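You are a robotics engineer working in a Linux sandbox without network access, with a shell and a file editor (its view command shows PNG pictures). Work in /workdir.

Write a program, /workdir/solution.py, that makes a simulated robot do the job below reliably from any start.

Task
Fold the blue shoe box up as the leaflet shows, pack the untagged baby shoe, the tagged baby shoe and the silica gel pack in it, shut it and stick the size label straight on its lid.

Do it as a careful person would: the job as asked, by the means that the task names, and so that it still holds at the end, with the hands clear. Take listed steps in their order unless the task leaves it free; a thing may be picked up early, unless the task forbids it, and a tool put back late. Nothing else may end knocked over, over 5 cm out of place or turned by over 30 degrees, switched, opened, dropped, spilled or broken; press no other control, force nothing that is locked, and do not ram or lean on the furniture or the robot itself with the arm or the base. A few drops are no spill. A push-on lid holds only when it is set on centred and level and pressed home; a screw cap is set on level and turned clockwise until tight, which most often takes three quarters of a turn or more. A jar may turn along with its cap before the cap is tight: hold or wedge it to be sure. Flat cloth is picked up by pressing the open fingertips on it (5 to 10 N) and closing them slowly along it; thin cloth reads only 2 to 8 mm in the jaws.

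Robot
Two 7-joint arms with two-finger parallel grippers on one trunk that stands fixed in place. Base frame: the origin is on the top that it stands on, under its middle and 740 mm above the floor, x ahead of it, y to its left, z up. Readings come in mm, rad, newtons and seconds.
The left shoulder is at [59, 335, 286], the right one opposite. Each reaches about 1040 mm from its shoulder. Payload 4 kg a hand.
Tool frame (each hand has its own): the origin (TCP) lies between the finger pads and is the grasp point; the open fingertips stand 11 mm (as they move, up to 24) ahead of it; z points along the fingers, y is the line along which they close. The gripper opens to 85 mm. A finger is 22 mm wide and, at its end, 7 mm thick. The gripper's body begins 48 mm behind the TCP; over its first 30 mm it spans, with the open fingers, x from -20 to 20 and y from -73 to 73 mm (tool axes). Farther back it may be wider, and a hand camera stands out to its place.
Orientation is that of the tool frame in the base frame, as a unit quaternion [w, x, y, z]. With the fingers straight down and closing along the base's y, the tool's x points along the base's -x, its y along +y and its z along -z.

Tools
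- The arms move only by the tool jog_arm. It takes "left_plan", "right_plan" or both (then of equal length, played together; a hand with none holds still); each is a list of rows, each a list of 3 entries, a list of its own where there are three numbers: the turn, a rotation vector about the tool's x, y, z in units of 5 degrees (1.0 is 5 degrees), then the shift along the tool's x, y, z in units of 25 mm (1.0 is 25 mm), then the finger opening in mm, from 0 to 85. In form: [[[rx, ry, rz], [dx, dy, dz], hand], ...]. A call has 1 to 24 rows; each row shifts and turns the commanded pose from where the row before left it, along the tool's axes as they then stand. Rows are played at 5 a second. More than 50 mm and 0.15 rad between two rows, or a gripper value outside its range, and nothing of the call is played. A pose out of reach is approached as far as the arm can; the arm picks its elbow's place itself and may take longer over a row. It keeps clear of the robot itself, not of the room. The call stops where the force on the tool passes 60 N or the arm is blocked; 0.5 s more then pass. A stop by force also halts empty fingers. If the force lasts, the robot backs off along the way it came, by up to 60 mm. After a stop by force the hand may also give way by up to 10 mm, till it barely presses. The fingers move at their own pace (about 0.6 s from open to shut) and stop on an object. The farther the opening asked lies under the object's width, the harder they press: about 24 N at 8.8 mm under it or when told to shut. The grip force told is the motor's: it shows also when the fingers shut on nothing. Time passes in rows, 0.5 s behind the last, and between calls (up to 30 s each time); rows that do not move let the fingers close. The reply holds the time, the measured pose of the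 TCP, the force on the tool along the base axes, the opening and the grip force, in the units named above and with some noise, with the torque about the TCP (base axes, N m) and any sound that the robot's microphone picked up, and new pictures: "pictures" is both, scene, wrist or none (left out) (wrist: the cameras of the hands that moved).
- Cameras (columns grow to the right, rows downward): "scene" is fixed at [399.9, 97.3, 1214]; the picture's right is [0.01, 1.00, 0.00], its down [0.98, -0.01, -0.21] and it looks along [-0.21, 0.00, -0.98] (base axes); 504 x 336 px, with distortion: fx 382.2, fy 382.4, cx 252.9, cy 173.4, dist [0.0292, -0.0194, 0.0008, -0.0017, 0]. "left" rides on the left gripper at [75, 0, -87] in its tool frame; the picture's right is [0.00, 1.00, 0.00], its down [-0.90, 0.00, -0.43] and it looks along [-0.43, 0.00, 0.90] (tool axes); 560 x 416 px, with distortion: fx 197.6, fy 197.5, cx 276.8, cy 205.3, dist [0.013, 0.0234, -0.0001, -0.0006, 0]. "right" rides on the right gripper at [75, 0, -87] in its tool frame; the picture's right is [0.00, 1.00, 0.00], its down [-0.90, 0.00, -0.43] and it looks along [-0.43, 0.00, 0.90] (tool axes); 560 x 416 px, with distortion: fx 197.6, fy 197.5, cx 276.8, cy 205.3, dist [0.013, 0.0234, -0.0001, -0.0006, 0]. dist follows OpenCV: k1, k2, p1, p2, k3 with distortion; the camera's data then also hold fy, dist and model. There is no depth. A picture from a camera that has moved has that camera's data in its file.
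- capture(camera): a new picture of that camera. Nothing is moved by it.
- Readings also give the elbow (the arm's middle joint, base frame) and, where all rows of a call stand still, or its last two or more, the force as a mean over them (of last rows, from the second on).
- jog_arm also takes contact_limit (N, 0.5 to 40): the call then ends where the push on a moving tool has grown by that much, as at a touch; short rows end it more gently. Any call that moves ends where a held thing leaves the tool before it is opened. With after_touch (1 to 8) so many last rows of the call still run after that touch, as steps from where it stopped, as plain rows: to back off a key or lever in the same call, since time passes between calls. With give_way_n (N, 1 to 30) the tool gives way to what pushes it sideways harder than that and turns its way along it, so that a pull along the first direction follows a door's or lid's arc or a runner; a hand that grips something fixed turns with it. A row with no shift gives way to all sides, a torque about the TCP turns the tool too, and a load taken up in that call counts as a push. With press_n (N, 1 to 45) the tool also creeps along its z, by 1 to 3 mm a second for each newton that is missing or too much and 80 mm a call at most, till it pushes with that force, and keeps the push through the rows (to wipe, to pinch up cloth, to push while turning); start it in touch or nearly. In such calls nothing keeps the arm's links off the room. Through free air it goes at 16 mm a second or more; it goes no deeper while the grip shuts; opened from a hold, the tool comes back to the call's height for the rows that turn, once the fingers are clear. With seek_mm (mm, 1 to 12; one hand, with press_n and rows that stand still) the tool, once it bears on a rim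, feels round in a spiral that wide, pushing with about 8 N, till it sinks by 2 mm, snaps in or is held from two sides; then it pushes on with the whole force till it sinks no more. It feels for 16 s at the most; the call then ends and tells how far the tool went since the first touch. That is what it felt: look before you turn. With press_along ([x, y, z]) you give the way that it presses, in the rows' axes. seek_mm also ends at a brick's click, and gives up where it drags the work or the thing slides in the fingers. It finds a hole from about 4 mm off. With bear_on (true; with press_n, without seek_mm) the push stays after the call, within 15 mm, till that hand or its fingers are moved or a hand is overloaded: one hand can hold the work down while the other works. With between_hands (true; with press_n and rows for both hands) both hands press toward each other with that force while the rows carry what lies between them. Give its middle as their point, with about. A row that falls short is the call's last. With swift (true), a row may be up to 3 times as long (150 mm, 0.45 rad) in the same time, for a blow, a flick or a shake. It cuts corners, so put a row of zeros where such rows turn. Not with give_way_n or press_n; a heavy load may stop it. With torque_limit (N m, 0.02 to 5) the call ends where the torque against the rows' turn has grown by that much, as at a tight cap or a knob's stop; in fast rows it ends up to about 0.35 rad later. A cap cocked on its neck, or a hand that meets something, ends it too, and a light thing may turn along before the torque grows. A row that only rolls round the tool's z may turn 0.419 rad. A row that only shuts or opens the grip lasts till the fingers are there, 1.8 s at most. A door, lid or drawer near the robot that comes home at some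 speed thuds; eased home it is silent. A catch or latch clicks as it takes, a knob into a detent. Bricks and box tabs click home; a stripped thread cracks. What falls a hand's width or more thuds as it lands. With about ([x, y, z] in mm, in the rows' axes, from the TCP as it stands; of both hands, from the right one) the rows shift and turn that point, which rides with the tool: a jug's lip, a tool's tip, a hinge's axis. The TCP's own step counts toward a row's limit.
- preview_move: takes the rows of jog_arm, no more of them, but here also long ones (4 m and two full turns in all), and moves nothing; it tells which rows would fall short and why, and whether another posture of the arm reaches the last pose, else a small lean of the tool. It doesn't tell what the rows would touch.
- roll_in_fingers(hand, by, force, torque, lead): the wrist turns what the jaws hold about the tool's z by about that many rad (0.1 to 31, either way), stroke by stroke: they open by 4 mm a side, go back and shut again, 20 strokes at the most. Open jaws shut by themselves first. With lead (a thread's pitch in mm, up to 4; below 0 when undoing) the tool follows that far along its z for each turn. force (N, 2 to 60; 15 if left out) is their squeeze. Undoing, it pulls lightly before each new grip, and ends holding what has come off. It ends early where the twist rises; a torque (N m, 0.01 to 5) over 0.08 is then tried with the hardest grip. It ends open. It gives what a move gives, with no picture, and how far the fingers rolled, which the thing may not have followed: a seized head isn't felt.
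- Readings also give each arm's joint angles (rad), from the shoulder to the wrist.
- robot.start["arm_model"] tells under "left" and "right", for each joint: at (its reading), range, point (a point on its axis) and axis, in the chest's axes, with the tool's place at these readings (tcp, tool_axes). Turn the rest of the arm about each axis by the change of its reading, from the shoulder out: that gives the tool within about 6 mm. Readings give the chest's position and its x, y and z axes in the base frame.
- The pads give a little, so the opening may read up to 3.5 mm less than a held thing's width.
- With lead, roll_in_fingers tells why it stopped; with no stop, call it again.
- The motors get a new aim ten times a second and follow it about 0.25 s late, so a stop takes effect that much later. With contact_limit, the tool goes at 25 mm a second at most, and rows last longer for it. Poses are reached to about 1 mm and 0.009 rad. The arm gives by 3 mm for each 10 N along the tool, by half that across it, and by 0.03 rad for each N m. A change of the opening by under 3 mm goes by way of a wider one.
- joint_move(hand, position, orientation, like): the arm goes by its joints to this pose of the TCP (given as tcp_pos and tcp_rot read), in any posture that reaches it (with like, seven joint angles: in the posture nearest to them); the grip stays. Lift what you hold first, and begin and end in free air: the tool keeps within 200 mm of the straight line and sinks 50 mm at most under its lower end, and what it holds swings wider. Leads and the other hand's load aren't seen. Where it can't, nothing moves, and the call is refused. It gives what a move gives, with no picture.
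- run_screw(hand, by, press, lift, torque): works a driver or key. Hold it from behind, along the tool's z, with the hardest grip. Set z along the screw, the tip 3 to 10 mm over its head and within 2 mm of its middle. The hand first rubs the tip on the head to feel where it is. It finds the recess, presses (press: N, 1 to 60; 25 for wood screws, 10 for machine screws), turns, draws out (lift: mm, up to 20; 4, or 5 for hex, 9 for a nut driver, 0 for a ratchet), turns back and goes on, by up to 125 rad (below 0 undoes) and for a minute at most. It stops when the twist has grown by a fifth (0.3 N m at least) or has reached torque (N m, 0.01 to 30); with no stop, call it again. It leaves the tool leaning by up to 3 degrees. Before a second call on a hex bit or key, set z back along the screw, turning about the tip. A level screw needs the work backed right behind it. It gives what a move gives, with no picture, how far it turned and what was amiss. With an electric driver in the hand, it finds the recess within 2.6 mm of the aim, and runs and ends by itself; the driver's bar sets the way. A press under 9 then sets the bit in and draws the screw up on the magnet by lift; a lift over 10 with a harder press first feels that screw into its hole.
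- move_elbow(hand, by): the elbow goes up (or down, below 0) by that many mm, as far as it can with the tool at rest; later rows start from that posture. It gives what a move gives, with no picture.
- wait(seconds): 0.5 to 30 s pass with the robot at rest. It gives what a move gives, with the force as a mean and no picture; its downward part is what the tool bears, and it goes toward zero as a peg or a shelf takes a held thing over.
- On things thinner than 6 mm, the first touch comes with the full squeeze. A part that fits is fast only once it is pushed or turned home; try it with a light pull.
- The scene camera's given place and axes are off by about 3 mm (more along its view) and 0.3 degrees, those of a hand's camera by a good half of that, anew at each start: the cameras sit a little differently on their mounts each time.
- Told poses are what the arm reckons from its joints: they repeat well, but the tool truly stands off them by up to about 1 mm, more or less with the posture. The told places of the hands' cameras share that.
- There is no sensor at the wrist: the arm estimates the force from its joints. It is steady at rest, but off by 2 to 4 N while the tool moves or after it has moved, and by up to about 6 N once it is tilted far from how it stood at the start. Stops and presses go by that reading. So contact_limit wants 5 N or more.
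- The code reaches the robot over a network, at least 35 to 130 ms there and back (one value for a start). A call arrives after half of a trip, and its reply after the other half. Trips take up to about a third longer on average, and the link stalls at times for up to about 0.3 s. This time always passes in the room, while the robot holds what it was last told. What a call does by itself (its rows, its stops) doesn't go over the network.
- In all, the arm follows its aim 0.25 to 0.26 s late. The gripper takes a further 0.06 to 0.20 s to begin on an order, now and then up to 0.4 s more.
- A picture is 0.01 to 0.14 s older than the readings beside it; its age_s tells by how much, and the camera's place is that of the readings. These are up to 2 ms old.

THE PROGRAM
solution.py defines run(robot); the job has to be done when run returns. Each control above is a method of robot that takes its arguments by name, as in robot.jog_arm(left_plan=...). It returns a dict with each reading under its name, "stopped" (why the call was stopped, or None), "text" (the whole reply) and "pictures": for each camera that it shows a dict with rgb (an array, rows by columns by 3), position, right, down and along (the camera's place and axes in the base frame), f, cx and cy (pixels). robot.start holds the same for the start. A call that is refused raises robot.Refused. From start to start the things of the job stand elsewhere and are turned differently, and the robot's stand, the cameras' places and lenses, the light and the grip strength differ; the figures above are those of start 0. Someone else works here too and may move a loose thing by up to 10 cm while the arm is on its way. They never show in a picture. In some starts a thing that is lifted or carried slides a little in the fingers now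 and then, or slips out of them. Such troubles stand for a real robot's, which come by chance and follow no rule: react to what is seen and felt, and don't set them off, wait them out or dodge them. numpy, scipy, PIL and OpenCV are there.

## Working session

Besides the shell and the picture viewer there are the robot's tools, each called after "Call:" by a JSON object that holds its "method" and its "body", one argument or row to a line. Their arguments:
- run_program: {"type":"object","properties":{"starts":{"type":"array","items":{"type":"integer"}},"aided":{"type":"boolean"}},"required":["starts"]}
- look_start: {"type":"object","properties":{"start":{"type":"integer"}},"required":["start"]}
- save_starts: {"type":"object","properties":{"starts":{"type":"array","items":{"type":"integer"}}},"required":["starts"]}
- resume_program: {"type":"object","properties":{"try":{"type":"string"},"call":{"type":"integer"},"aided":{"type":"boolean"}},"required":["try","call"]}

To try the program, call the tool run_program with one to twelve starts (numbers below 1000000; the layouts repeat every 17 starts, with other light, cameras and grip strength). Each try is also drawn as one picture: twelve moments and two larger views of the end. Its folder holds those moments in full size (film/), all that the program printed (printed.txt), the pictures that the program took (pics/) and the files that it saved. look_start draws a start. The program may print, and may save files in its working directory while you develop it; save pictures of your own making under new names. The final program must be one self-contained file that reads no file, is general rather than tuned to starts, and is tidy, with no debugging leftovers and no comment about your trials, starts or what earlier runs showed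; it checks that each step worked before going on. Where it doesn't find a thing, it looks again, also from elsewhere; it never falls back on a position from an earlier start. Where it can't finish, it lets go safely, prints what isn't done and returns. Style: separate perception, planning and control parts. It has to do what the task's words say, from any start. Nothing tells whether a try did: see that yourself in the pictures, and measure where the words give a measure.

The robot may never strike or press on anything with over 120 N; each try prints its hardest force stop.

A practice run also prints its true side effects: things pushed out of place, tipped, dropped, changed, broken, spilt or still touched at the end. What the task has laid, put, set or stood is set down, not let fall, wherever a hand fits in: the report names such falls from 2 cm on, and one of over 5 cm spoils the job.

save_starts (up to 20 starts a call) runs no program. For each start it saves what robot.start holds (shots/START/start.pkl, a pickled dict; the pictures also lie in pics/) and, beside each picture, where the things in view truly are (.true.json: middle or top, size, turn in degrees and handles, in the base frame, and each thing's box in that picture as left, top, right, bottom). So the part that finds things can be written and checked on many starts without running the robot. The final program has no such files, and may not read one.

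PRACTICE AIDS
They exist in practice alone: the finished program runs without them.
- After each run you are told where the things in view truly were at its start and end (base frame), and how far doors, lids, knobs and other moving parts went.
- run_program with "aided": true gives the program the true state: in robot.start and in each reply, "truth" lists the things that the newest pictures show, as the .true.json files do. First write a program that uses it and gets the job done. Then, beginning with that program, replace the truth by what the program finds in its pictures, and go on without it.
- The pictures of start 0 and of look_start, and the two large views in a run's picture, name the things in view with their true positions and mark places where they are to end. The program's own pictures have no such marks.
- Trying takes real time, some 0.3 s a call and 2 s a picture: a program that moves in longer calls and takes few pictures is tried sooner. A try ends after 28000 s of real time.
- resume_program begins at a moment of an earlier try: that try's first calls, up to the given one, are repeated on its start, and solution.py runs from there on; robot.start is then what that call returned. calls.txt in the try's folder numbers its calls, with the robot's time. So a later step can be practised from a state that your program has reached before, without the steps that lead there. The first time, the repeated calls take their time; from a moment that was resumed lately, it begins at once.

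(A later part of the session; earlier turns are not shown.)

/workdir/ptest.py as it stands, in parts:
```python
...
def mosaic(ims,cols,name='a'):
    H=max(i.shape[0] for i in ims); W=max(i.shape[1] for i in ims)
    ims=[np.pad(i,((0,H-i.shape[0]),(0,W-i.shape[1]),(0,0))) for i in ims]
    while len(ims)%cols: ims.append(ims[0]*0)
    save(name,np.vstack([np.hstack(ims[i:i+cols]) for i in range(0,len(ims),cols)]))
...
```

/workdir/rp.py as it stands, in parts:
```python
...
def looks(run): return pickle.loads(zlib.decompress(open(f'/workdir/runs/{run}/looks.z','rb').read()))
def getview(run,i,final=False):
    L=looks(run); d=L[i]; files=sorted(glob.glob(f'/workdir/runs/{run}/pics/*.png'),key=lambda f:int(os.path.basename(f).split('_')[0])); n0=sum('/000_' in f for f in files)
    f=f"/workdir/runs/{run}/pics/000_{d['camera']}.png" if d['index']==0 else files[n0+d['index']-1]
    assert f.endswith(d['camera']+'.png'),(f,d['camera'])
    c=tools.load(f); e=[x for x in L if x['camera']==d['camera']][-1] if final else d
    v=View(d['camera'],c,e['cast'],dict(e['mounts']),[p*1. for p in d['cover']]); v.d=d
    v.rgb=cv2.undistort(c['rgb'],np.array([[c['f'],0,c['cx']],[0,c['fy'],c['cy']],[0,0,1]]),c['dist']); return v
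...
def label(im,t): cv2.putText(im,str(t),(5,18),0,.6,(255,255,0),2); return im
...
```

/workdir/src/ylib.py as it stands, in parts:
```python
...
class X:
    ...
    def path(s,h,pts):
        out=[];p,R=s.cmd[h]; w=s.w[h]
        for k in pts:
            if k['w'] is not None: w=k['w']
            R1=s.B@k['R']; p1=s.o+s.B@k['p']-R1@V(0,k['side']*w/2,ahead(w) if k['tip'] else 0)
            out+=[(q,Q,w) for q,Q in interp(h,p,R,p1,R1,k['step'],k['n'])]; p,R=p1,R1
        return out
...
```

```bash
cd /workdir; cat dev/addon.py | cut -c1-220
```

```text
# ---------------- development only ----------------
import pickle, time, traceback, base64, zlib
np.set_printoptions(precision=1, suppress=True, linewidth=220)
class D:
    log=None; T={}; seen=[]; n=0; pics=0; looks=[]; cell=None; t=0
def LOG(*a): print(*a, file=D.log, flush=True)
TN={UNTAGGED:'untagged baby shoe',TAGGED:'tagged baby shoe',GEL:'silica gel pack',LABEL:'size label'}
TF=lambda t:Frame(t['centre'][0],t['centre'][1],t['yaw'])
def ERR(F,T,per=360): return vec(*T.local(F.origin)[:2],(F.yaw-T.yaw+per/2)%per-per/2)
def AB(k): return k if isinstance(k,str) else ('r' if k[1]>0 else 'l')+''.join(w[0] for w in k[0].split())
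def true_angles():
    a={}
    for k in D.seen:
        t=D.T[k]
        if 'now' in t and k.startswith('blue shoe box '):
            w=k[14:].split(); s={'left':-1,'right':1}.get(w[0]); r=' '.join(w[1:] if s else w)
            name={'outer wall':'outer','inner wall':'inner','wall top':'top','front wall':'front','back wall':'back'}.get(r,r)
            name='wing' if 'wing' in name or 'dust' in name or (s and 'flap' in name) else 'flap' if 'flap' in name else name
            a[(name,s) if s else name]=t['now']
    return a
class Proxy:
    def __init__(s,r): s.r=r; s.start=r.start; s.Refused=r.Refused; s.note(r.start)
    def note(s,r):
        if r.get('truth'):
            D.seen=list({*(D.seen if s.__dict__.get('last')=='capture' else []),*(t['name'] for t in r['truth'])})
            for t in r['truth']: D.T[t['name']]=t
    def __getattr__(s,name):
        def call(**k):
            D.n+=1; r=getattr(s.r,name)(**k); s.note(r); s.last=name; D.t=r.get('time_s',D.t)
            if name=='capture': D.pics+=1
            extra=[l for l in r['text'].split('\n') if not l.startswith(('left_','right_','chest','time_s','left joints','right joints','stops so far'))]
            if extra and name!='capture': LOG('   !',D.n,extra)
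            return r
        return call
def wrapm(cls,name):
    def deco(f):
        old=getattr(cls,name); setattr(cls,name,lambda self,*a,**k:f(old,self,*a,**k))
    return deco
@wrapm(Arms,'play')
def _(old,s,paths,*a,**k):
    who=[f for f in traceback.extract_stack() if f.name not in ('_','<lambda>','play','move','work','hold','_move','_travel','travel','approach','travel_alone','both')][-1]
    trav=any(f.name=='travel' for f in traceback.extract_stack())
    for h,path in paths.items():
        m=reach_margin(h,*stacked(path)); r=np.abs(arm_posture(h,*stacked(path))[2])
        if m.min()<-3 or r.max()>172: LOG('  TIGHT',who.name,'travel'*trav,h,'reach %.0f at %d/%d'%(m.min(),m.argmin(),len(m)),path[m.argmin()].p.round(),vec(*arm_posture(h,path[m.argmin()].p,path[m.argmin()].R)).round()
    try: return old(s,paths,*a,**k)
    finally:
        B=spin(D.cell.box.yaw if D.cell.box else 0)
        LOG(' %d t%.0f %s%s %d'%(D.n,D.t,who.name,'>' if trav else '',max(map(len,paths.values()))),*['%s %s'%(h[0],s.told[h].p.round()) +' r%.0f'%s.roll(h) if trav else '%s e%s F%s w%.1f r%.0f'%(h[0],s.lag(h)@B,(s.force
@wrapm(Eyes,'view')
def _(old,s,camera,picture=None):
    v=old(s,camera,picture); c=D.cell
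    D.looks.append(dict(camera=camera,index=D.pics if picture is None else 0,call=D.n,cover=[np.float32(p) for p in robot_shape(s.arms,camera)],cast=s.casts.get(camera,0),mounts=dict(s.mounts),
        box=c.box and tuple(c.box),folds=dict(c.folds),things={k:tuple(f) for k,f in c.things.items()},packed={k:tuple(f) for k,f in c.packed.items()},truth=copy.deepcopy(D.T),angles=true_angles(),way=tuple(s.arms.measur
    return v
_fit=fit
def fit(*a,**k):
    D.fit=_fit(*a,**k); return D.fit
@wrapm(Cell,'look_at_box')
def _(old,s,doubts={},cameras=HANDS,**kw):
    doubts=doubts or {}; before=s.box; t=time.process_time(); first=len(D.looks); prior=dict(s.folds)
    try: d=old(s,doubts,cameras,**kw)
    except Trouble:
        if not ASSIST: raise
        d={**{k:0 for k in CREASE_PLAY},**s.folds}; LOG('  LOST')
    D.looks[first].update(doubts=doubts,count=len(D.looks)-first,prior=prior)
    T=D.T.get('blue shoe box'); A=true_angles(); e=ERR(s.box,TF(T)) if T else vec(0,0,0)
    LOG('  LOOK#%d %s moved%s err%s%s q%.2f n%d %.1fs'%(first,who(),ERR(s.box,before),e,'' if 'blue shoe box' in D.seen else '(old)',D.fit.quality,D.fit.support,time.process_time()-t),
        *['%s%s=%.0f/%s'%(AB(k),'?'*(k in doubts),v,'%.0f'%A[k] if k in A else '-') for k,v in d.items() if k in doubts or abs(v)>8 or abs(A.get(k,0))>8], 'tilt%s'%T['tilt'] if T and T['tilt'] else '')
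    if ASSIST and T:
        if 'blue shoe box' in D.seen and (norm(e[:2])>3 or abs(e[2])>2): s.box=TF(T); LOG('  ASSIST frame')
        for k in doubts:
            if k in A and abs(A[k]-d[k])>12: d[k]=s.folds[k]=A[k]; LOG('  ASSIST',AB(k))
    return d
def who(): return [f for f in traceback.extract_stack() if f.name not in ('_','<lambda>','who')][-1].name
@wrapm(Cell,'recognise')
def _(old,s,name,views,near):
    ok=old(s,name,views,near); T=D.T.get(TN[name])
    LOG('  SEE#%d'%(len(D.looks)-1),name,ok,ok and (vec(*s.things[name]),T and ERR(s.things[name],TF(T),180 if name==GEL else 360)),T and (T['centre'],T['yaw'],T['tilt']))
    return ok
@wrapm(Cell,'look_at_front_ear')
def _(old,s,hand,side,doubts={}):
    a=old(s,hand,side,doubts); LOG('  EAR',a,true_angles().get(('front ear',side))); return a
@wrapm(Cell,'expect_unmoved')
def _(old,s,name,hand):
    T=D.T.get(TN[name])
    try: old(s,name,hand)
    except Trouble:
        T=D.T.get(TN[name])
        if not (T and norm(ERR(s.things[name],TF(T))[:2])<6): raise
        LOG('  FALSE ALARM')
    finally: T=D.T.get(TN[name]); LOG('  NEAR#%d'%(len(D.looks)-1),name,'q%.2f n%d'%(D.fit.quality,D.fit.support),ERR(D.fit.frame,s.things[name]),T and ERR(TF(T),s.things[name],180 if name==GEL else 360))
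@wrapm(Cell,'look_at_label')
def _(old,s,hand,frame,hold):
    try: r=old(s,hand,frame,hold)
    except Slipped: LOG('  HELD LABEL lost'); raise
    T=D.T.get('size label'); LOG('  HELD#%d'%(len(D.looks)-2),vec(*r),'q%.2f n%d'%(D.fit.quality,D.fit.support),D.fit.details['slope'],T and (ERR(TF(T),frame),T['centre'],T['tilt'])); return r
@wrapm(Cell,'let_go')
def _(old,s,*a):
    import sys; LOG('  TROUBLE',repr(sys.exc_info()[1]),[f.name for f in traceback.extract_tb(sys.exc_info()[2])][1:])
    s.eyes.views((*HANDS,'scene')); LOG('  state#%d'%(len(D.looks)-3),{AB(k):round(v) for k,v in true_angles().items() if abs(v)>4})
    if not RETRY: raise KeyboardInterrupt
    return old(s,*a)
def logged(name):
    old=globals()[name]
    def f(*a,**k):
        t=time.process_time(); r=old(*a,**k); LOG('  PLAN',name,FMT[name](r),'%.0fs'%(time.process_time()-t)); return r
    globals()[name]=f
FMT={'choose_place':lambda r:(r[0].side,r[1] and vec(*r[1][-1])),'choose_packing':str,'choose_label_hold':str,'pushers':lambda r:[(h,p['press'][-1].p) for h,p in r.items()]}
for _n in FMT: logged(_n)
def state(job):
    c=job.cell
    return dict(n=D.n,told={h:tuple(w) for h,w in c.arms.told.items()},casts=c.eyes.casts,mounts=c.eyes.mounts,box=c.box and tuple(c.box),folds=c.folds,things={k:tuple(f) for k,f in c.things.items()},packed={k:tuple(f) f
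        table=c.table and (c.table.edges,[np.uint8(np.minimum(g,250)) for g in c.table.gaps]),job={k:v for k,v in job.__dict__.items() if k not in('robot','cell')},T=D.T)
def restore(job,d):
    c=job.cell; D.n=d['n']; D.T=d['T']; c.arms.told={h:Way(*w) for h,w in d['told'].items()}; c.eyes.casts.update(d['casts']); c.eyes.mounts.update(d['mounts'])
    c.box=d['box'] and Frame(*d['box']); c.folds=d['folds']; c.things={k:Frame(*f) for k,f in d['things'].items()}; job.__dict__.update(d['job']); c.packed={k:Frame(*f) for k,f in d['packed'].items()}
    if d['table']: c.table=TableMap.__new__(TableMap); c.table.edges=d['table'][0]; c.table.gaps=[g*1. for g in d['table'][1]]
def run(robot):
    D.log=open('log.txt','w'); robot=Proxy(robot); job=Job(robot); D.cell=job.cell; steps=job.steps()
    if STATE: restore(job,pickle.loads(zlib.decompress(base64.b64decode(STATE))))
    try:
        for i,(name,step) in list(enumerate(steps))[FIRST:LAST+1]:
            open('state%d.z'%i,'wb').write(zlib.compress(pickle.dumps(state(job)))); LOG('== %d %s call %d t%.0f'%(i,name,D.n,D.t))
            try: step()
            except (Trouble,robot.Refused) as e:
                print('stopped in',i,name,repr(e)); job.cell.let_go(); return
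            T=D.T.get('blue shoe box')
            if T and i==0: LOG('  blank',ERR(job.cell.box,TF(T)),vec(*job.cell.eyes.casts.values())*100)
            if T and i>5: LOG('  INBOX',*['%s %s z%s tilt%s'%(n[:5],ERR(TF(D.T[t]),TF(T)),D.T[t]['foot_top_z'],D.T[t]['tilt']) for n,t in TN.items() if t in D.T and norm(ERR(TF(D.T[t]),TF(T))[:2])<150])
        open('state%d.z'%(LAST+1),'wb').write(zlib.compress(pickle.dumps(state(job)))); LOG('== END call %d t%.0f'%(D.n,D.t)); print('end')
    except KeyboardInterrupt: print('stopped',i,name)
    except Exception: LOG(traceback.format_exc()); print('crash',i,traceback.format_exc()[-300:])
    finally: open('looks.z','wb').write(zlib.compress(pickle.dumps(D.looks)))
```

```bash
cd /workdir; for s in 19 24 34 30 28 49; do echo "=== $s"; awk '/^== 9/,/^== 10/' runs/061_start$s/log.txt | grep -A12 "stopped in row\| shut_lid 2[0-9] l" | grep "LOOK\|stopped" | cut -c1-150; grep INBOX runs/061_start$s/log.txt | sed -n 3p; done; for s in 19 20 21 22 23 24 25 26 27 28 29 30 32; do [ -d runs/060_start$s ] && (echo "== 060 $s"; awk '/^== 9/,/^== 10/' runs/060_start$s/log.txt | grep  "LOOK\|stopped" | tail -3| cut -c1-150); done
```

```text
=== 19
  INBOX untag [-23.6  30.1 -90. ] z[3.0, 65.0] tilt0 tagge [-22.8 -28.8 -91. ] z[3.0, 65.0] tilt0 silic [ 64.5  -2.1 -90. ] z[3.0, 28.0] tilt0
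=== 24
  LOOK#69 shut_lid moved[-1.7 13.8 -0.1] err[-0.5 -0.6 -0.6] q0.97 n571 0.6s front=90/90 back=88/- lid?=68/68 flap?=95/102 rfe=90/90 rbe=90/- rw=89/89
  LOOK#71 shut_lid moved[-1.1  1.3  0. ] err[-1.4 -0.3 -0.6] q0.99 n562 0.5s front=89/90 back=87/- lid=93/90 flap=87/90 rfe=90/- rbe=90/- rw=89/89 ro=
  LOOK#73 shut_lid moved[ 3.1  0.5 -0.2] err[ 1.6  0.2 -0.8] q0.99 n510 0.5s front=89/- back=87/- lid?=94/93 flap=87/- rfe=90/- rbe=90/90 rw=89/88 ro=
  INBOX untag [20.9 31.1 90. ] z[3.0, 65.0] tilt0 tagge [ 22.  -26.6  93. ] z[3.0, 65.0] tilt0 silic [-68.9  -1.   90. ] z[3.0, 28.0] tilt0
=== 34
  LOOK#83 shut_lid moved[-1.6 11.  -0.2] err[-1.1 -0.8  0. ] q0.98 n578 0.6s front=89/89 back=89/88 lid?=71/69 flap?=96/101 rfe=90/90 rbe=90/- rw=89/8
  LOOK#85 shut_lid moved[-0.4  1.2 -0.1] err[-1.3 -0.5 -0.1] q1.00 n602 0.6s front=88/89 back=87/87 lid=93/92 flap=87/88 rfe=90/- rbe=90/- rw=89/89 ro
  LOOK#87 shut_lid moved[ 1.9 -0.7 -0.2] err[ 0.5 -1.3 -0.3] q1.00 n495 0.6s front=89/89 back=87/87 lid?=94/95 flap=87/85 rfe=90/- rbe=90/90 rw=89/88 
  INBOX untag [22.9 31.5 90. ] z[3.0, 65.0] tilt0 tagge [ 23.3 -28.4  92. ] z[3.0, 65.0] tilt0 silic [-71.8  -1.5 179. ] z[3.0, 28.0] tilt0
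=== 30
  INBOX untag [-22.9  31.5 -89. ] z[3.0, 65.0] tilt0 tagge [-22.3 -28.6 -92. ] z[3.0, 65.0] tilt0 silic [ 65.7  -1.4 -90. ] z[3.0, 28.0] tilt0
=== 28
  INBOX untag [ 21.9 -31.3  90. ] z[3.0, 65.0] tilt0 tagge [19.  27.1 88. ] z[3.0, 65.0] tilt0 silic [-71.7  -3.6  90. ] z[3.0, 28.0] tilt0
=== 49
  INBOX untag [ 23.2 -29.5  90. ] z[3.0, 65.0] tilt0 tagge [23.6 30.4 88. ] z[3.0, 65.0] tilt0 silic [-68.1  -0.2 -90. ] z[3.0, 28.0] tilt0
== 060 19
== 060 20
  LOOK#70 shut_lid moved[1.4 1.6 1.1] err[ 0.7  2.1 -0. ] q0.88 n276 0.4s front=90/- back=83/- flap?=52/55 rfe=90/- rbe=90/90 ro=90/90 rt=90/88 ri=90/
  LOOK#72 shut_lid moved[-1.4 16.8  0.8] err[-1.4  0.7 -0.2] q0.99 n589 0.4s front=88/90 back=88/- lid=93/94 flap=87/86 rfe=90/90 rbe=90/- rw=89/89 ro
  LOOK#74 shut_lid moved[ 0.7 -0.2 -0. ] err[-0.8  0.5 -0.2] q1.00 n671 0.5s front=90/- back=87/- lid?=95/95 flap=87/- rfe=87/- rbe=90/- rw=89/88 ro=9
== 060 21
   ! 210 ['stopped in row 13 (left hand): the held thing left the tool; the commanded pose is now the measured one']
  LOOK#74 shut_lid moved[-1.4 14.2 -0.1] err[ 0.  -1.1 -0.1] q1.00 n545 0.6s front=88/89 back=87/- lid=93/94 flap=87/85 rfe=90/- rbe=90/- rw=89/89 ro=
  LOOK#76 shut_lid moved[ 0.  -0.2  0.2] err[ 0.  -1.3  0.1] q1.00 n565 0.5s front=89/- back=87/- lid?=95/96 flap=87/- rfe=86/90 rbe=90/90 rw=89/88 ro
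== 060 22
== 060 23
   ! 199 ['stopped in row 6 (left hand): the held thing left the tool; the commanded pose is now the measured one']
  LOOK#68 shut_lid moved[ 0.9 23.3  0.1] err[-0.2 -5.3  0.1] q0.61 n453 1.7s front=91/89 back=81/- lid=95/67 flap=87/38 rfe=90/- rbe=90/- rw=89/88 ro=
  LOOK#71 shut_lid moved[ 4.2 20.8 -0.7] err[  1.4 -18.7  -0.6] q0.67 n488 1.8s front=79/- back=72/- lid?=82/68 flap=86/50 rfe=88/- rbe=89/- rw=88/89 
== 060 24
== 060 25
  LOOK#66 shut_lid moved[-0.2 -0.3  0.3] err[0.5 0.2 0. ] q0.94 n267 0.5s front=89/- back=86/- flap?=56/55 rfe=90/- rbe=88/90 ro=90/90 rt=90/86 ri=90/
  LOOK#68 shut_lid moved[-0.9 13.7  0.3] err[-0.6 -2.3  0.3] q1.00 n562 0.5s front=88/89 back=85/- lid=93/94 flap=87/86 rfe=90/90 rbe=90/- rw=89/89 ro
  LOOK#70 shut_lid moved[ 1.4  0.9 -0.1] err[ 0.7 -1.4  0.2] q0.99 n694 0.5s front=90/- back=87/- lid?=95/96 flap=87/- rfe=86/90 rbe=90/90 rw=89/88 ro
== 060 27
== 060 28
== 060 29
  LOOK#64 shut_lid moved[-1.3 -0.4  0.1] err[ 0.8  0.5 -0.2] q0.86 n221 0.4s front=90/- back=85/- flap?=53/55 rfe=90/- rbe=90/90 ro=89/- rt=90/81 ri=9
  LOOK#66 shut_lid moved[ 0.4 13.3  0. ] err[-0.3 -0.7 -0.2] q1.00 n534 0.5s front=88/90 back=88/- lid=93/94 flap=87/86 rfe=90/- rbe=90/- rw=89/89 ro=
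  LOOK#68 shut_lid moved[0. 0. 0.] err[ 0.8 -0.5 -0.1] q0.99 n600 0.4s front=89/- back=88/- lid?=94/95 flap=87/- rfe=86/- rbe=90/- rw=89/89 ro=90/90 r
== 060 30
== 060 32
   ! 190 ['stopped in row 11 (right hand): the held thing left the tool; the commanded pose is now the measured one']
  LOOK#66 shut_lid moved[ 0.9 15.3 -0.4] err[-0.2 -0.5  0.4] q1.00 n598 0.5s front=88/89 back=88/- lid=93/94 flap=87/85 rfe=90/90 rbe=90/- rw=89/89 ro
  LOOK#68 shut_lid moved[ 0.2 -0.7 -0.1] err[ 0.1 -1.2  0.2] q1.00 n581 0.5s front=89/- back=86/- lid?=95/96 flap=87/- rfe=90/- rbe=90/- rw=89/89 ro=9
```

```bash
cd /workdir; cat > t4.py <<'E'
import sys; sys.path.insert(0,"/workdir")
from rp import *
ims=[]
for run,ids in (('061_start23',(71,72)),('061_start25',(71,72))):
    for i in ids: ims.append(label(getview(run,i).rgb.copy(),run[-2:]+' %d'%i))
mosaic(ims,2)
E
python3 t4.py
```

```text
(no output)
```

View /workdir/v/a.png

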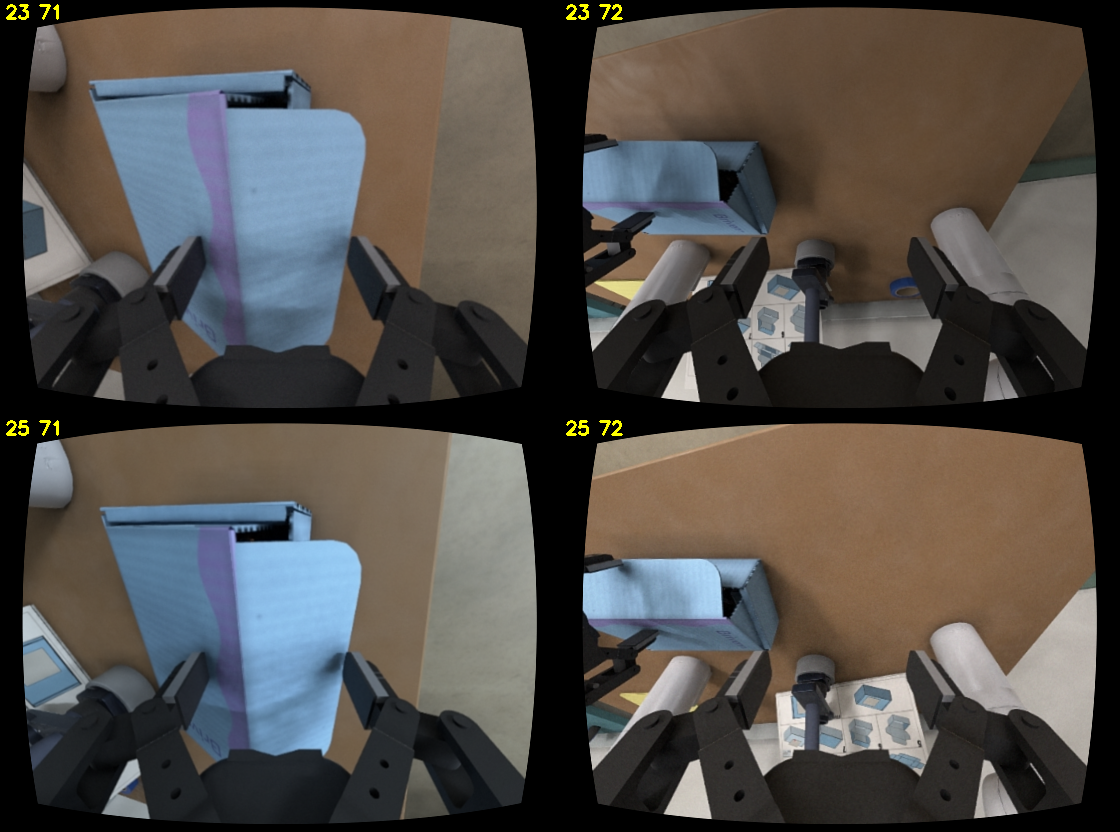

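```bash
cd /workdir; for s in 28 49; do echo "=== $s"; awk '/^== 10/,0' runs/061_start$s/log.txt | grep -v "peel_label 1 " | cut -c1-260; done; echo === 22; grep -v "LOOK" runs/061_start22/log.txt | cut -c1-200 | head -60
```

```text
=== 28
== 10 stick the label on call 236 t534
  PLAN choose_label_hold (LabelHold(hand='left', camera=0, tilt=45), LabelHold(hand='left', camera=0, tilt=45), Frame(x=np.float64(20.0), y=np.float64(-2.842170943040401e-14), yaw=np.float64(0.0))) 0s
 237 t539 come_to> 16 l [302. 109. 163.] r68 r [ 330. -560.  330.] r1
  SEE#88 size label True (array([214.8, 151.2,  63.4]), array([-0.8, -0.1, -0.6])) ([215.0, 152.0, 75.0], 64.0, 0)
 239 t541 come_to> 1 l [301. 108. 163.] r68 r [ 330. -560.  330.] r1
 240 t542 peel_label 2 l e[ 2.4  0.5 -3.2] F[-1. -5.  2.] w32.5 r65
  NEAR#89 size label q0.84 n147 [ 0.3 -0.5 -0. ] [0.8 0.1 0.6]
 243 t548 peel_label 20 l e[ 3.5  2.9 -7. ] F[ -0.  -0. -11.] w0.4 r65
 311 t655 peel_label 2 l e[ 1.9  0.7 -2.7] F[-4. -4.  1.] w0.4 r65
 313 t657 peel_label 2 l e[ 1.8  0.7 -1.9] F[-3. -4.  2.] w0.4 r65
 315 t660 peel_label 2 l e[ 2.   0.6 -2.3] F[-4. -4. -0.] w0.4 r65
  PLAN choose_label_hold (LabelHold(hand='left', camera=0, tilt=45), LabelHold(hand='left', camera=0, tilt=45), Frame(x=np.float64(20.0), y=np.float64(-2.842170943040401e-14), yaw=np.float64(0.0))) 0s
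   ! 347 ['right hand out of reach, approached as far as the arm can: row 23 (row 23: the arm would meet the other arm; short by 14.0 mm and 0.087 rad)']
 347 t703 stick_label> 30 r [ 351. -121.  278.] r61
  TROUBLE Refused('it found no way there; nothing moved') ['label', 'stick_label', 'travel', 'unwind', 'call', 'call', '_answer']
  state#90 {'lid': 96, 'lo': 90, 'front': 90, 'rw': 88, 'ro': 90, 'li': 94, 'flap': 84, 'back': 86, 'lw': 88, 'rt': 85, 'ri': 96, 'lt': 86}
 353 t712 let_go 11 r e[ 0.4  0.  -0.3] F[ 0.  0. -1.] w84.8 r67
=== 49
== 10 stick the label on call 217 t514
  PLAN choose_label_hold (LabelHold(hand='left', camera=0, tilt=45), LabelHold(hand='left', camera=0, tilt=45), Frame(x=np.float64(20.0), y=np.float64(0.0), yaw=np.float64(0.0))) 0s
 218 t519 come_to> 18 l [234. 103. 163.] r76 r [ 330. -560.  330.] r2
  SEE#77 size label True (array([139. , 118.3,  80.7]), array([ 0.3,  0. , -0.3])) ([139.0, 118.0, 75.0], 81.0, 0)
 220 t521 come_to> 1 l [234. 103. 163.] r76 r [ 330. -560.  330.] r2
 221 t522 peel_label 2 l e[ 1.4 -1.6 -0.9] F[ 1.  1. -1.] w32.3 r72
  NEAR#78 size label q0.77 n122 [ 0.4 -0.5  0.2] [-0.3 -0.   0.3]
 224 t528 peel_label 19 l e[ 2.1  2.4 -5.8] F[  0.   5. -16.] w0.4 r72
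 237 t548 peel_label 2 l e[ 1.1 -0.6 -0.6] F[ 0. -0. -2.] w0.4 r73
 239 t551 peel_label 2 l e[ 2.3 -0.3 -0.4] F[-0.  0. -2.] w0.4 r73
 241 t554 peel_label 2 l e[ 1.2 -0.8 -0.4] F[-0. -0. -2.] w0.4 r73
 243 t556 peel_label 2 l e[ 1.9 -0.8 -0.4] F[ 0. -0. -2.] w0.4 r74
 245 t559 peel_label 2 l e[ 1.6 -1.  -0.6] F[ 1. -1. -2.] w0.4 r74
 247 t562 peel_label 2 l e[ 2.  -0.4 -0.8] F[ 1. -0. -2.] w0.4 r74
  PLAN choose_label_hold (LabelHold(hand='left', camera=0, tilt=45), LabelHold(hand='left', camera=0, tilt=45), Frame(x=np.float64(20.0), y=np.float64(0.0), yaw=np.float64(0.0))) 0s
   ! 272 ['right hand out of reach, approached as far as the arm can: row 2 (row 2: the arm would meet the other arm; short by 19.0 mm and 0.122 rad)']
 272 t598 stick_label> 30 r [ 275. -124.  271.] r72
  TROUBLE Refused('it found no way there; nothing moved') ['label', 'stick_label', 'travel', 'unwind', 'call', 'call', '_answer']
  state#79 {'lid': 95, 'lo': 90, 'rt': 83, 'li': 94, 'ro': 90, 'lw': 88, 'back': 87, 'front': 89, 'ri': 96, 'rw': 89, 'lt': 86, 'flap': 85}
 278 t606 let_go 10 r e[0.4 0.6 0.7] F[-1. -0. -2.] w85.1 r81
=== 22
== 0 find the things call 0 t0
 1 t6 view_from> 24 l [300. 330. 420.] r11 r [ 300. -330.  420.] r-7
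 5 t9 view_from> 7 l [330. 560. 330.] r-12 r [ 330. -560.  330.] r8
 9 t20 view_box> 17 l [312. 425. 241.] r-18 r [372. 110. 241.] r-6
 12 t38 close_view> 10 r [ 125. -170.  161.] r-11 l [330. 560. 330.] r-13
  SEE#11 untagged shoe True (array([  96.5, -198.1,   57.3]), array([-0.3,  0.3, -0.7])) ([97.0, -198.0, 31.0], 58.0, 0)
 14 t47 close_view> 4 r [205. -30. 166.] r-17 l [330. 560. 330.] r-13
  SEE#12 tagged shoe True (array([203.6, -29.6, 139.4]), array([-0. ,  0.7, -1.6])) ([204.0, -29.0, 31.0], 141.0, 0)
 16 t56 close_view> 3 r [102. -33. 166.] r-37 l [330. 560. 330.] r-13
  SEE#13 silica gel pack True (array([101.4, -33. , -20.7]), array([0.3, 0.1, 0.3])) ([101.0, -33.0, 13.0], -21.0, 0)
 18 t60 view_from> 11 l [300. 330. 420.] r12 r [ 300. -330.  420.] r-17
 22 t67 close_view> 22 l [-283.  483.  216.] r39 r [ 330. -560.  330.] r19
  SEE#17 size label False False ([108.0, 531.0, 75.0], 83.0, 0)
 24 t74 view_from> 21 l [330. 560. 330.] r21 r [ 330. -560.  330.] r19
 28 t78 view_from> 12 l [520. 330. 350.] r144 r [ 520. -330.  350.] r-88
 33 t85 view_from> 25 l [120. 650. 330.] r-81 r [ 120. -650.  330.] r143
 37 t91 view_from> 21 l [420. 170. 330.] r136 r [ 420. -170.  330.] r-98
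  TROUBLE Trouble('the size label was not found') ['find', 'survey', 'search']
  state#30 {}
```

```bash
cd /workdir; cat p/c1_room.py; sed -n 1,130p p/c3_places.py
```

```text
# ======================================================================================
# Planning: free space and routes
# ======================================================================================

class Solids:
    """Things to keep clear of."""

    def __init__(self, blocks=(), rods=(), clutter=None):
        self.blocks = list(blocks)          # (middle, axes, half sizes)
        self.rods = list(rods)              # (one end, other end, radius)
        self.clutter = clutter              # a TableMap, or None

    def __add__(self, more):
        return Solids(self.blocks + more.blocks, self.rods + more.rods, self.clutter or more.clutter)

    def distance(self, points):
        nearest = np.full(len(points), 1e3) if self.clutter is None else self.clutter.to_clutter(points)
        for middle, axes, half in self.blocks:
            beyond = np.abs((points - middle) @ axes) - half
            nearest = np.minimum(nearest, norm(np.maximum(beyond, 0)) + np.minimum(beyond.max(1), 0))
        for one, two, radius in self.rods:
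            share = np.clip((points - one) @ (two - one) / max(1., (two - one) @ (two - one)), 0, 1)
            nearest = np.minimum(nearest, norm(points - one - share[:, None] * (two - one)) - radius)
        return nearest

    def clearance(self, middles, radii=0.):
        return (self.distance(middles) - radii).min()


STAND = Solids([(vec(-19, 0, 99), np.eye(3), vec(81, 25, 9))], STAND_RODS)
TABLE_TOP = Solids([(vec(0, 0, -500), np.eye(3), vec(3000, 3000, 500))])


def thing_solids(name, frame):
    return Solids([(frame.place(middle), spin(frame.yaw), vec(*size) / 2) for middle, size in thing_blocks(name)])


def box_solids(frame, folds):
    blocks = []
    for name, (R, shift) in panel_poses(folds).items():
        low, high = np.min(PANELS[name][3], 0), np.max(PANELS[name][3], 0)
        blocks.append((frame.place(R @ vec(*(low + high) / 2, CARD / 2) + shift), spin(frame.yaw) @ R,
                       vec(*(high - low), CARD) / 2))
    return Solids(blocks)


def arm_solids(hand, way):
    return Solids(rods=[(middle, middle, radius) for middle, radius in zip(*arm_cloud(hand, [way]))])


def box_cloud(states):
    """Points on the box's outlines, for each of these sets of crease angles."""
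    points = [outline + (np.roll(outline, -1, 0) - outline) * share for folds in states
              for outline in panel_outlines(folds).values() for share in np.arange(8) / 8]
    return thinned(np.vstack(points))[0]


def thinned(points, radii=None):
    """Keep one point in each small cell."""
    radii = np.zeros(len(points)) if radii is None else radii
    _, keep = np.unique(np.round(np.column_stack([points / 12, radii / 6])), axis=0, return_index=True)
    return points[keep], radii[keep]


def tilt_and_yaw(R):
    """An orientation as a turn about a level axis after a turn about the vertical."""
    axis = np.cross([0, 0, 1], -R[:, 2])
    tilt = axis / max(norm(axis), 1e-9) * math.atan2(norm(axis), -R[2, 2])
    camera = Rotation.from_rotvec(-tilt).apply(R[:, 0])
    return tilt, math.degrees(math.atan2(camera[1], camera[0]))


def swing_round(hand, start, goal, bulge, long_way):
    """Rows that take the wrist round the shoulder from one waypoint to another, turning the hand."""
    (tilt0, yaw0), (tilt1, yaw1) = tilt_and_yaw(start.R), tilt_and_yaw(goal.R)
    turn = wrap(yaw1 - yaw0)
    turn -= math.copysign(360, turn) * long_way
    wrists = [way.p - WRIST_TO_TCP * way.R[:, 2] - SHOULDER[hand] for way in (start, goal)]
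    radius = [norm(wrist[:2]) for wrist in wrists]
    heading = [math.degrees(math.atan2(wrist[1], wrist[0])) for wrist in wrists]

    def at(share):
        R = Rotation.from_rotvec(tilt0 + (tilt1 - tilt0) * share).as_matrix() @ down(yaw0 + turn * share)
        out = np.interp(share, [0, 1], radius) + bulge * sin(180 * share)
        p = SHOULDER[hand] + spin(np.interp(share, [0, 1], heading))[:, 0] * out + WRIST_TO_TCP * R[:, 2]
        return Way(vec(p[0], p[1], start.p[2] + (goal.p[2] - start.p[2]) * share), R, goal.width)

    probe = [at(share) for share in np.linspace(0, 1, 17)]
    effort = np.cumsum([0] + [max(norm(b.p - a.p) / 42, Rotation.from_matrix(a.R.T @ b.R).magnitude() / 0.135, 1e-6)
                              for a, b in zip(probe, probe[1:])])
    shares = np.interp(np.linspace(0, effort[-1], math.ceil(effort[-1]) + 1), effort, np.linspace(0, 1, 17))
    return in_rows(start, [at(share).paced(49) for share in shares[1:]])


def route(hand, start, roll, goal, solids, load=None):
    """Cost and rows of the shortest of some ways from start to goal that is in reach and clear of the solids.

    `load` holds the middles (tool frame) and radii of spheres round a carried thing, which is kept low.
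    """
    def clearance(ways):
        middles, radii = arm_cloud(hand, ways)
        if load is not None:
            middles = np.vstack([middles] + [load[0] @ way.R.T + way.p for way in ways])
            radii = np.concatenate([radii] + [load[1]] * len(ways))
        return solids.clearance(middles, radii)

    def reach(ways):
        p, R = stacked(ways)
        rolls = np.unwrap(np.append(roll, arm_posture(hand, p, R)[2]), period=360)
        return reach_margin(hand, p, R).min(), np.abs(rolls[1:]).max()

    room = min(30, clearance([start]) - 3, clearance([goal]) - 3)
    slack = min(0, reach([start, goal])[0])
    best = (math.inf, None)
    for height, bulge in itertools.product((0, 160, 230, 300, 360, 440), (0, 110, 220, -90)):
        if 0 < height <= min(start.p[2], goal.p[2]):
            continue
        one, two = (way.shifted((0, 0, max(0, height - way.p[2]))) for way in (start, goal))
        for long_way in (False, True):
            path = in_rows(start, [one] * int(height > start.p[2])) + swing_round(hand, one, two, bulge, long_way)
            path += in_rows(two, [goal] * int(height > goal.p[2]))
            margin, most_roll = reach(path)
            cost = len(path) + 2 * max(0, slack - margin) + 2 * max(0, most_roll - 170)
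            cost += 0 if load is None else max(0, height - 160) / 4
            if cost < best[0]:
                cost += 3 * max(0, room - clearance(path))
                best = min(best, (cost, path), key=lambda entry: entry[0])
            if most_roll < 170:
                break
    return best


def gap_between(paths):
    """How near the two arms come while the hands follow their paths together."""
    gaps = []
    for row in range(max(map(len, paths.values()))):
        (one, one_radii), (two, two_radii) = (arm_cloud(hand, [path[min(row, len(path) - 1)]]) for hand, path in paths.items())
        gaps.append((norm(one[:, None] - two) - one_radii[:, None] - two_radii).min())
    return min(gaps)

# ======================================================================================
# Planning: where the box stands for each stretch of the job
# ======================================================================================

def hand_on(frame, side):
    return 'left' if side * sin(frame.yaw) > 0 else 'right'


def short(wanted, margin):
    return max(0., wanted - margin)


def arm_margin(hand, p, R):
    """How well an arm reaches all these poses, the last joint's range included."""
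    return min(reach_margin(hand, p, R).min(), 2 * (172 - np.abs(arm_posture(hand, p, R)[2]).max()))


def awkwardness(hand, ways, solids, clear=12):
    """A cost for waypoints near the limits of the arm or near solids."""
    return short(25, arm_margin(hand, *stacked(ways))) + 3 * short(clear, solids.clearance(*hand_cloud(ways)))


class Stretch:
    """What some scripts need of the box's place: reach, room, and the table under the points they press on."""

    def __init__(self, side, scripts, states, feet):
        self.side, self.feet = side, vec(*((u * side, v, 0) for u, v in feet))
        ways = {1: [], -1: []}
        for worker, script in scripts:
            for own, run in zip((1, -1), script.ways()):
                ways[own * worker] += [on_side(worker, way) for way in (in_rows(run[0], run) if run else [])]
        self.poses = {own: stacked(run) for own, run in ways.items()}
        self.hands = thinned(*hand_cloud(ways[1] + ways[-1]))
        self.box = box_cloud(states)

    def margins(self, frame, room):
        """Weight, wanted margin and actual margin of each need, the cheapest to reckon first."""
        yield 2, 30, room.clutter.inside(frame.place(self.feet)).min()
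        for own, (p, R) in self.poses.items():
            yield 1, 25, arm_margin(hand_on(frame, own), frame.place(p), spin(frame.yaw) @ R)
        box = frame.place(self.box)
        yield 3, 20, min(room.clearance(box), STAND.clearance(box[box[:, 2] > 10]))
        yield 3, 15, (room + STAND).clearance(frame.place(self.hands[0]), self.hands[1])


def first_stretch(side):
    return Stretch(side, [(side, front_wall_script()), (-side, back_wall_script()), (side, ears_script(True)),
                          (side, side_wall_script())],
                   [{'front': 86, 'back': angle} for angle in (0, 8, 16, 25, 40, 60, 85)],
                   [(-22, 10), (WALL_MIDDLE, -5), (-180, 90), (250, 35)])


def second_stretch(side):
    holding = Script({'hold': [wall_grip(z, 30, 0) for z in (55, 130)]})
    return Stretch(side, [(side, ears_script(False)), (side, side_wall_script()), (-side, holding)],
                   [{**WALLS_UP, **side_folded(-side)}], [(WALL_MIDDLE, -5), (-WALL_MIDDLE, -5), (250, 35)])


def last_stretch(side):
    inside = Script({'in': [tips_at((u, 0, 40), down(OUT), 22) for u in (-70, 70)]})
    return Stretch(side, [(side, lid_script()), (-side, flap_script()), (side, wing_script()), (-side, wing_script()),
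                          (side, inside), (-side, inside)], [OPEN_BOX], [(108, -40), (-108, -40)])


def slide_path(start, goal, cloud, room):
    """The frames along the roomiest of a few ways to slide the box, and how much room it lacks."""
    def frames(corners):
        path = []
        for one, two in zip(corners, corners[1:]):
            steps = math.ceil(one.distance(two) / 20)
            path += [one.toward(two, (i + 1) / steps) for i in range(steps)]
        return path

    wanted = min(15, room.clearance(start.place(cloud)) - 2)
    best = (math.inf, None)
    for corners in ((start, goal), (start, goal._replace(yaw=start.yaw), goal), (start, start._replace(x=goal.x), goal),
                    (start, start._replace(y=goal.y), goal), (start, start._replace(yaw=goal.yaw), goal)):
        path = frames(corners)
        lack = short(wanted, min((room.clearance(frame.place(cloud)) for frame in path), default=wanted))
        best = min(best, (lack, path), key=lambda entry: entry[0])
        if lack == 0:
            break
    return best


def choose_place(stretches, box, folds, room):
    """One of the stretches, and the frames through which the box is slid to a place that suits it."""
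    cloud = box_cloud([folds])
    places = [box] + [Frame(x, y, wrap(10 * round(box.yaw / 10) + turn)) for x in range(250, 640, 15)
                      for y in range(-400, 401, 25) for turn in range(-60, 61, 10)]
    best = (math.inf, None, None)
    for place in sorted(places, key=box.distance):
        effort = box.distance(place) / 25 + 10 * (place is not box)
        for stretch in stretches:
            cost, least = effort, math.inf
            for weight, wanted, margin in stretch.margins(place, room) if cost < best[0] else ():
                cost, least = cost + weight * short(wanted, margin), min(least, margin)
                if cost >= best[0] or least < -25:
                    break
            if cost < best[0] and least >= -25:
                lack, path = slide_path(box, place, cloud, room)
                if lack < 12:
                    best = min(best, (cost + 3 * lack, stretch, path), key=lambda entry: entry[0])
    if best[1] is None:
        raise Trouble('there is no place where both arms can work on the box')
    return best[1:]


def pushers(path, room):
    """For each hand, the waypoints (box's frame) with which the flat blank is best pressed and slid along a path."""
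    choices = {}
    for side in (1, -1):
        hand, ranked = hand_on(path[0], side), []
        for (u, v), camera, tilt in itertools.product(((140, 10), (90, 20), (30, 20), (70, 105), (60, 200)),
                                                      (FRONT, OUT, BACK), (0, 15, -15, 28, -28)):
            R = lean(FRONT, tilt) @ down(camera)
            press = {name: [on_side(side, way) for way in run] for name, run in pressing((u, v), R, 3 - tip_corner(R)).items()}
            low = [frame.way(press['press'][-1]) for frame in path]
            ways = low + [frame.way(press['start'][0]) for frame in (path[0], path[-1])]
            cost = (140 - u) / 20 + abs(tilt) / 3 + abs(camera - FRONT) / 60 + awkwardness(hand, ways, room + STAND, 15) \
                + short(25, room.clutter.inside(stacked(low)[0]).min())
            ranked.append((cost, press))
        choices[hand] = sorted(ranked, key=lambda choice: choice[0])[:15]

    def cost(pair):
        gap = gap_between({hand: [path[0].way(press['press'][-1])] for hand, (_, press) in zip(choices, pair)})
        return pair[0][0] + pair[1][0] + 3 * short(25, gap)

    return dict(zip(choices, (press for _, press in min(itertools.product(*choices.values()), key=cost))))
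```

```bash
cd /workdir; cat p/b2_things.py; grep -n "LOOKOUTS\|PARKED" p/*.py | head; grep "SEE\|close_view\|view_from" runs/060_start22/log.txt | head -12 | cut -c1-150
```

```text
# ======================================================================================
# Perception: the things of the job
# ======================================================================================

def box_model(folds, loose=None):
    """The box with these crease angles; `loose` tells how far some of them may be off."""
    def parts(details):
        angles = {**folds, **details}
        under, over = panel_outlines(angles, 0), panel_outlines(angles, CARD)
        return [('card', [np.vstack([under[name], over[name]]) for name in PANELS])]

    return Model(parts, {name: (folds.get(name, 0), spread) for name, spread in (loose or {}).items()})


def mirrored(*points):
    return vec(*((s * x, y, z) for x, y, z in points for s in (1, -1)))


SHOE_FRONT = mirrored((6, 67, 4), (15, 64, 5), (22, 57, 4), (27, 44, 3), (28, 26, 2), (25, 3, 4), (9, 56, 29), (21, 46, 25),
                      (24, 14, 39), (25, 0, 41), (14, 15, 49))
SHOE_BACK = mirrored((25, 9, 3), (23, -31, 2), (21, -49, 2), (10, -59, 4), (18, -3, 50), (20, -13, 48), (20, -38, 45),
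                     (15, -49, 51), (8, -54, 54))
SHOE_OPENING = mirrored((7, -9, 56), (13, -15, 51), (14, -31, 44), (12, -43, 49), (6, -48, 54))
SHOE_LEATHER = mirrored((0, 55, 29), (10, 50, 30), (20, 35, 28), (22, 20, 32), (10, 4, 50), (20, 4, 42), (22, -20, 35))
SHOE_TAG = vec(*itertools.product(range(-10, 11, 5), range(14, 39, 6), (52,)))


def thing_model(name, level=0):
    """A shoe, the gel pack or the label on its feeder, standing at this level."""
    if name == GEL:
        parts = [('pale', [np.vstack([brick((-20, 20), (-12, 12), (2, 23)), brick((-17, 17), (-15, 15), (2, 23))])])]
    elif name == LABEL:
        parts = [('white', [brick((-51, 51), (-46, 46), (LABEL_HEIGHT,))]),
                 ('grey', [brick((-57, 57), (46, 95), (LABEL_HEIGHT,))])]
    else:
        parts = [('shoe', [SHOE_FRONT, SHOE_BACK]), ('dark', [SHOE_OPENING])]
    return Model(lambda _: [(colour, [piece + (0, 0, level) for piece in pieces]) for colour, pieces in parts])


def lid_label_model(level):
    return Model(lambda _: [('white', [brick((-51, 51), (-46, 46), (level,))])])


def held_label_model(fingertips, slope, grip):
    """The label hanging at about this slope from the fingertips, which pinch it `grip` inside its edge."""
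    def parts(details):
        flat = Frame(details['x'], details['y'], details['yaw']).place(brick((-51, 51), (-46, 46), (0,))) + (0, 46 - grip, 0)
        return [('white', [fingertips + flat @ lean(BACK, details['slope']).T])]

    return Model(parts, {'x': (0, 8), 'y': (0, 6), 'yaw': (0, 10), 'slope': (slope, 10)})


def mean_share(views, points, colour):
    """Which share of these points has the colour; one half where no view shows them."""
    shares = [share for share in (view.share(points, colour) for view in views) if share is not None]
    return np.mean(shares) if shares else 0.5


def locate(views, model, seeds, step):
    """The model's best fit near any of these frames."""
    return max((fit(views, model, frame, slack=12) for frame in align(views, model, seeds, step)),
               key=lambda found: found.quality * found.support)


def turned_round(places, step, turn=360):
    return [Frame(x, y, yaw) for x, y in places for yaw in range(0, turn, step)]


def find_blank(views):
    fits = [locate(views, box_model({}), [seed.frame(Frame(0, -55, 0)) for seed in turned_round([middle], 15)], 24)
            for middle in patches(views, 'card', CARD, (25000, 200000), 3)[:2]]
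    return max((found for found in fits if found.quality > 0.45), key=lambda found: found.support, default=None)


def score_thing(name, found, views):
    """How surely, from 0 to 1, a fit is this thing."""
    if name == GEL:
        ring = vec(*((36 * cos(angle), 32 * sin(angle), 0) for angle in range(0, 360, 15)))
        free = max(view.share(found.frame.place(ring), 'pale') is not None
                   and 1 - view.share(found.frame.place(ring), 'pale') for view in views)
        return found.quality * min(1, found.support / 25) * min(1, free / 0.6)
    outline = min(1, found.quality / 0.65) * min(1, found.support / 40)
    if name == LABEL:
        feeder_top = vec(*itertools.product(range(-45, 46, 15), (58, 70, 82), (LABEL_HEIGHT,)))
        return outline * min(1, mean_share(views, found.frame.place(feeder_top), 'grey') / 0.7)
    tag = mean_share(views, found.frame.place(SHOE_TAG), 'white')
    leather = mean_share(views, found.frame.place(SHOE_LEATHER), 'orange')
    return outline * min(1, 0.2 + leather / 0.15) * np.interp(tag, (0.15, 0.65), (0.4, 1) if name == TAGGED else (1, 0.25))


def find_thing(name, views, hints=()):
    """Fits that may be this thing, with their scores, the likeliest first. Hints are frames worth trying."""
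    if name == GEL:
        seeds, step = [turned_round([middle], 30, 180) for middle in patches(views, 'white', 20, (300, 4000), 2)[:8]], 6
    elif name == LABEL:
        seeds, step = [turned_round([middle], 15) for middle in patches(views, 'white', LABEL_HEIGHT, (2500, 16000))[:5]], 12
    else:
        shifts = list(itertools.product((-30, 0, 30), repeat=2))
        seeds, step = [turned_round(middle + vec(*shifts), 30) for middle in patches(views, 'orange', 30, (400, 24000), 3)[:4]], 10
    fits = [locate(views, thing_model(name), group, step) for group in seeds + [[hint] for hint in hints]]
    return sorted(((found, score_thing(name, found, views)) for found in fits), key=lambda entry: -entry[1] * entry[0].quality ** 0.1)


def likeliest_fold(views, frame, folds, crease, angles):
    """That one of the angles at which the crease makes the box look most like the views."""
    def agreement(angle):
        pieces = box_model({**folds, crease: angle}).placed(frame)[0][1]
        return sum(view.agreement(pieces, 'card') for view in views) - 3 * abs(angle - folds.get(crease, 0))

    return max(angles, key=agreement)


def front_ear_fold(view, frame, side):
    """A front ear's angle. Its cut edges show their grain even where it stands before other card."""
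    grain = cv2.GaussianBlur(np.abs(view.light - cv2.GaussianBlur(view.light, (0, 0), 2)), (0, 0), 1.2)

    def evidence(angles):
        corners = frame.place(panel_outlines({'front': angles[0], ('front ear', side): angles[1]})['front ear', side])
        pixels = view.project(np.vstack([np.linspace(corners[4], corners[3], 12)[2:], np.linspace(corners[3], corners[2], 9)]))
        return (np.minimum(view.sample(grain, pixels), 0.2) * view.sees(pixels)).mean()

    return max(itertools.product(range(74, 97, 2), range(-15, 104, 4)), key=evidence)[1]


def thing_shape(name, frame):
    """Convex pieces that cover a thing generously."""
    return [frame.place(brick(*zip(-vec(*size) / 2 - 10, vec(*size) / 2 + 10)) + middle) for middle, size in thing_blocks(name)]


class TableMap:
    """Where the table top is, and what stands on it besides the known things."""
    LAYERS = ((0, 40), (40, 90), (90, 150), (150, 210), (210, 285))

    def __init__(self, views, known):
        seen, card = from_above(views, 'card', 0)
        blank = card > 0.5 * seen
        views = [view.without(known) for view in views]
        seen, wood = from_above(views, 'wood', 0)
        bare = ndimage.binary_opening(wood > 0.5 * seen, np.ones((5, 5)))
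        labels, _ = ndimage.label(ndimage.binary_dilation(bare | blank, iterations=10))
        sizes = np.bincount(labels[bare], minlength=1)
        i, j = np.nonzero(bare & (sizes[np.minimum(labels, len(sizes) - 1)] > 0.2 * sizes.max()))
        if len(i) < 100:
            raise Trouble('the table was not seen')
        self.edges = ConvexHull(np.column_stack([GRID_X[i], GRID_Y[j]])).equations
        cells = np.stack(np.broadcast_arrays(GRID_X[:, None], GRID_Y), -1)
        solid = (seen > 0) & (self.inside(cells) > 15)
        self.gaps = []
        for low, _ in self.LAYERS:
            solid = ndimage.binary_opening(solid & (from_above(views, 'wood', low)[1] == 0), np.ones((7, 7)))
            self.gaps.append(ndimage.distance_transform_edt(~solid) * CELL if solid.any() else np.full(solid.shape, 1e3))

    def inside(self, points):
        """How far the points lie inside the table's edge."""
        return -(points[..., :2] @ self.edges[:, :2].T + self.edges[:, 2]).max(-1)

    def to_clutter(self, points):
        i, j = (np.clip(np.round((points[:, axis] - grid[0]) / CELL), 0, len(grid) - 1).astype(int)
                for axis, grid in enumerate((GRID_X, GRID_Y)))
        return np.min([np.hypot(gap[i, j], np.maximum(0, points[:, 2] - high))
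                       for gap, (_, high) in zip(self.gaps, self.LAYERS)], 0)
p/c4_handling.py:7:LOOKOUTS = ((300, 330, 420, 0), (330, 560, 330, 40), (520, 330, 350, 130), (120, 650, 330, -60), (420, 170, 330, 100))
p/c4_handling.py:8:PARKED = LOOKOUTS[1]
p/d2_cell.py:37:                self.arms.unwind(hand, lookout(hand, PARKED))
p/d2_cell.py:61:        self.travel({hand: goal, other(hand): lookout(other(hand), PARKED)})
p/d2_cell.py:93:        for count, place in enumerate(LOOKOUTS):
p/d2_cell.py:135:        for place in (*LOOKOUTS, None):
p/e_job.py:148:        cell.travel({other(hand): lookout(other(hand), PARKED)})
p/e_job.py:315:    cell.travel({hand: lookout(hand, PARKED)})
p/e_job.py:368:        self.cell.travel({hand: lookout(hand, PARKED) for hand in HANDS})
 1 t6 view_from> 24 l [300. 330. 420.] r11 r [ 300. -330.  420.] r-7
 5 t9 view_from> 7 l [330. 560. 330.] r-12 r [ 330. -560.  330.] r8
 12 t28 close_view> 10 r [ 124. -170.  161.] r-11 l [330. 560. 330.] r-13
  SEE#11 untagged shoe True (array([  96.5, -198.2,   57.4]), array([-0.4,  0.3, -0.6])) ([97.0, -198.0, 31.0], 58.0, 0)
 14 t33 close_view> 4 r [205. -30. 166.] r-15 l [330. 560. 330.] r-13
  SEE#12 tagged shoe True (array([203.4, -29.6, 139.6]), array([ 0.1,  0.8, -1.4])) ([204.0, -29.0, 31.0], 141.0, 0)
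 16 t37 close_view> 3 r [101. -33. 166.] r-36 l [330. 560. 330.] r-13
  SEE#13 silica gel pack True (array([100.6, -32.2, 159.1]), array([-0.6,  0.6,  0.1])) ([101.0, -33.0, 13.0], -21.0, 0)
 18 t41 view_from> 12 l [300. 330. 420.] r12 r [ 300. -330.  420.] r-17
 23 t48 close_view> 25 l [-285.  483.  216.] r24 r [ 330. -560.  330.] r17
  SEE#17 size label False False ([108.0, 531.0, 75.0], 83.0, 0)
 25 t56 view_from> 23 l [330. 560. 330.] r25 r [ 330. -560.  330.] r17
```

```bash
cd /workdir; cat > t4.py <<'E'
import sys; sys.path.insert(0,"/workdir")
from rp import *
run='061_start22'
ims=[]
for i,d in enumerate(looks(run)):
    if d['camera']=='left' and i<30: ims.append(label(getview(run,i).rgb.copy(),'%d'%i))
mosaic(ims[:9],3)
E
python3 t4.py
```

```text
(no output)
```

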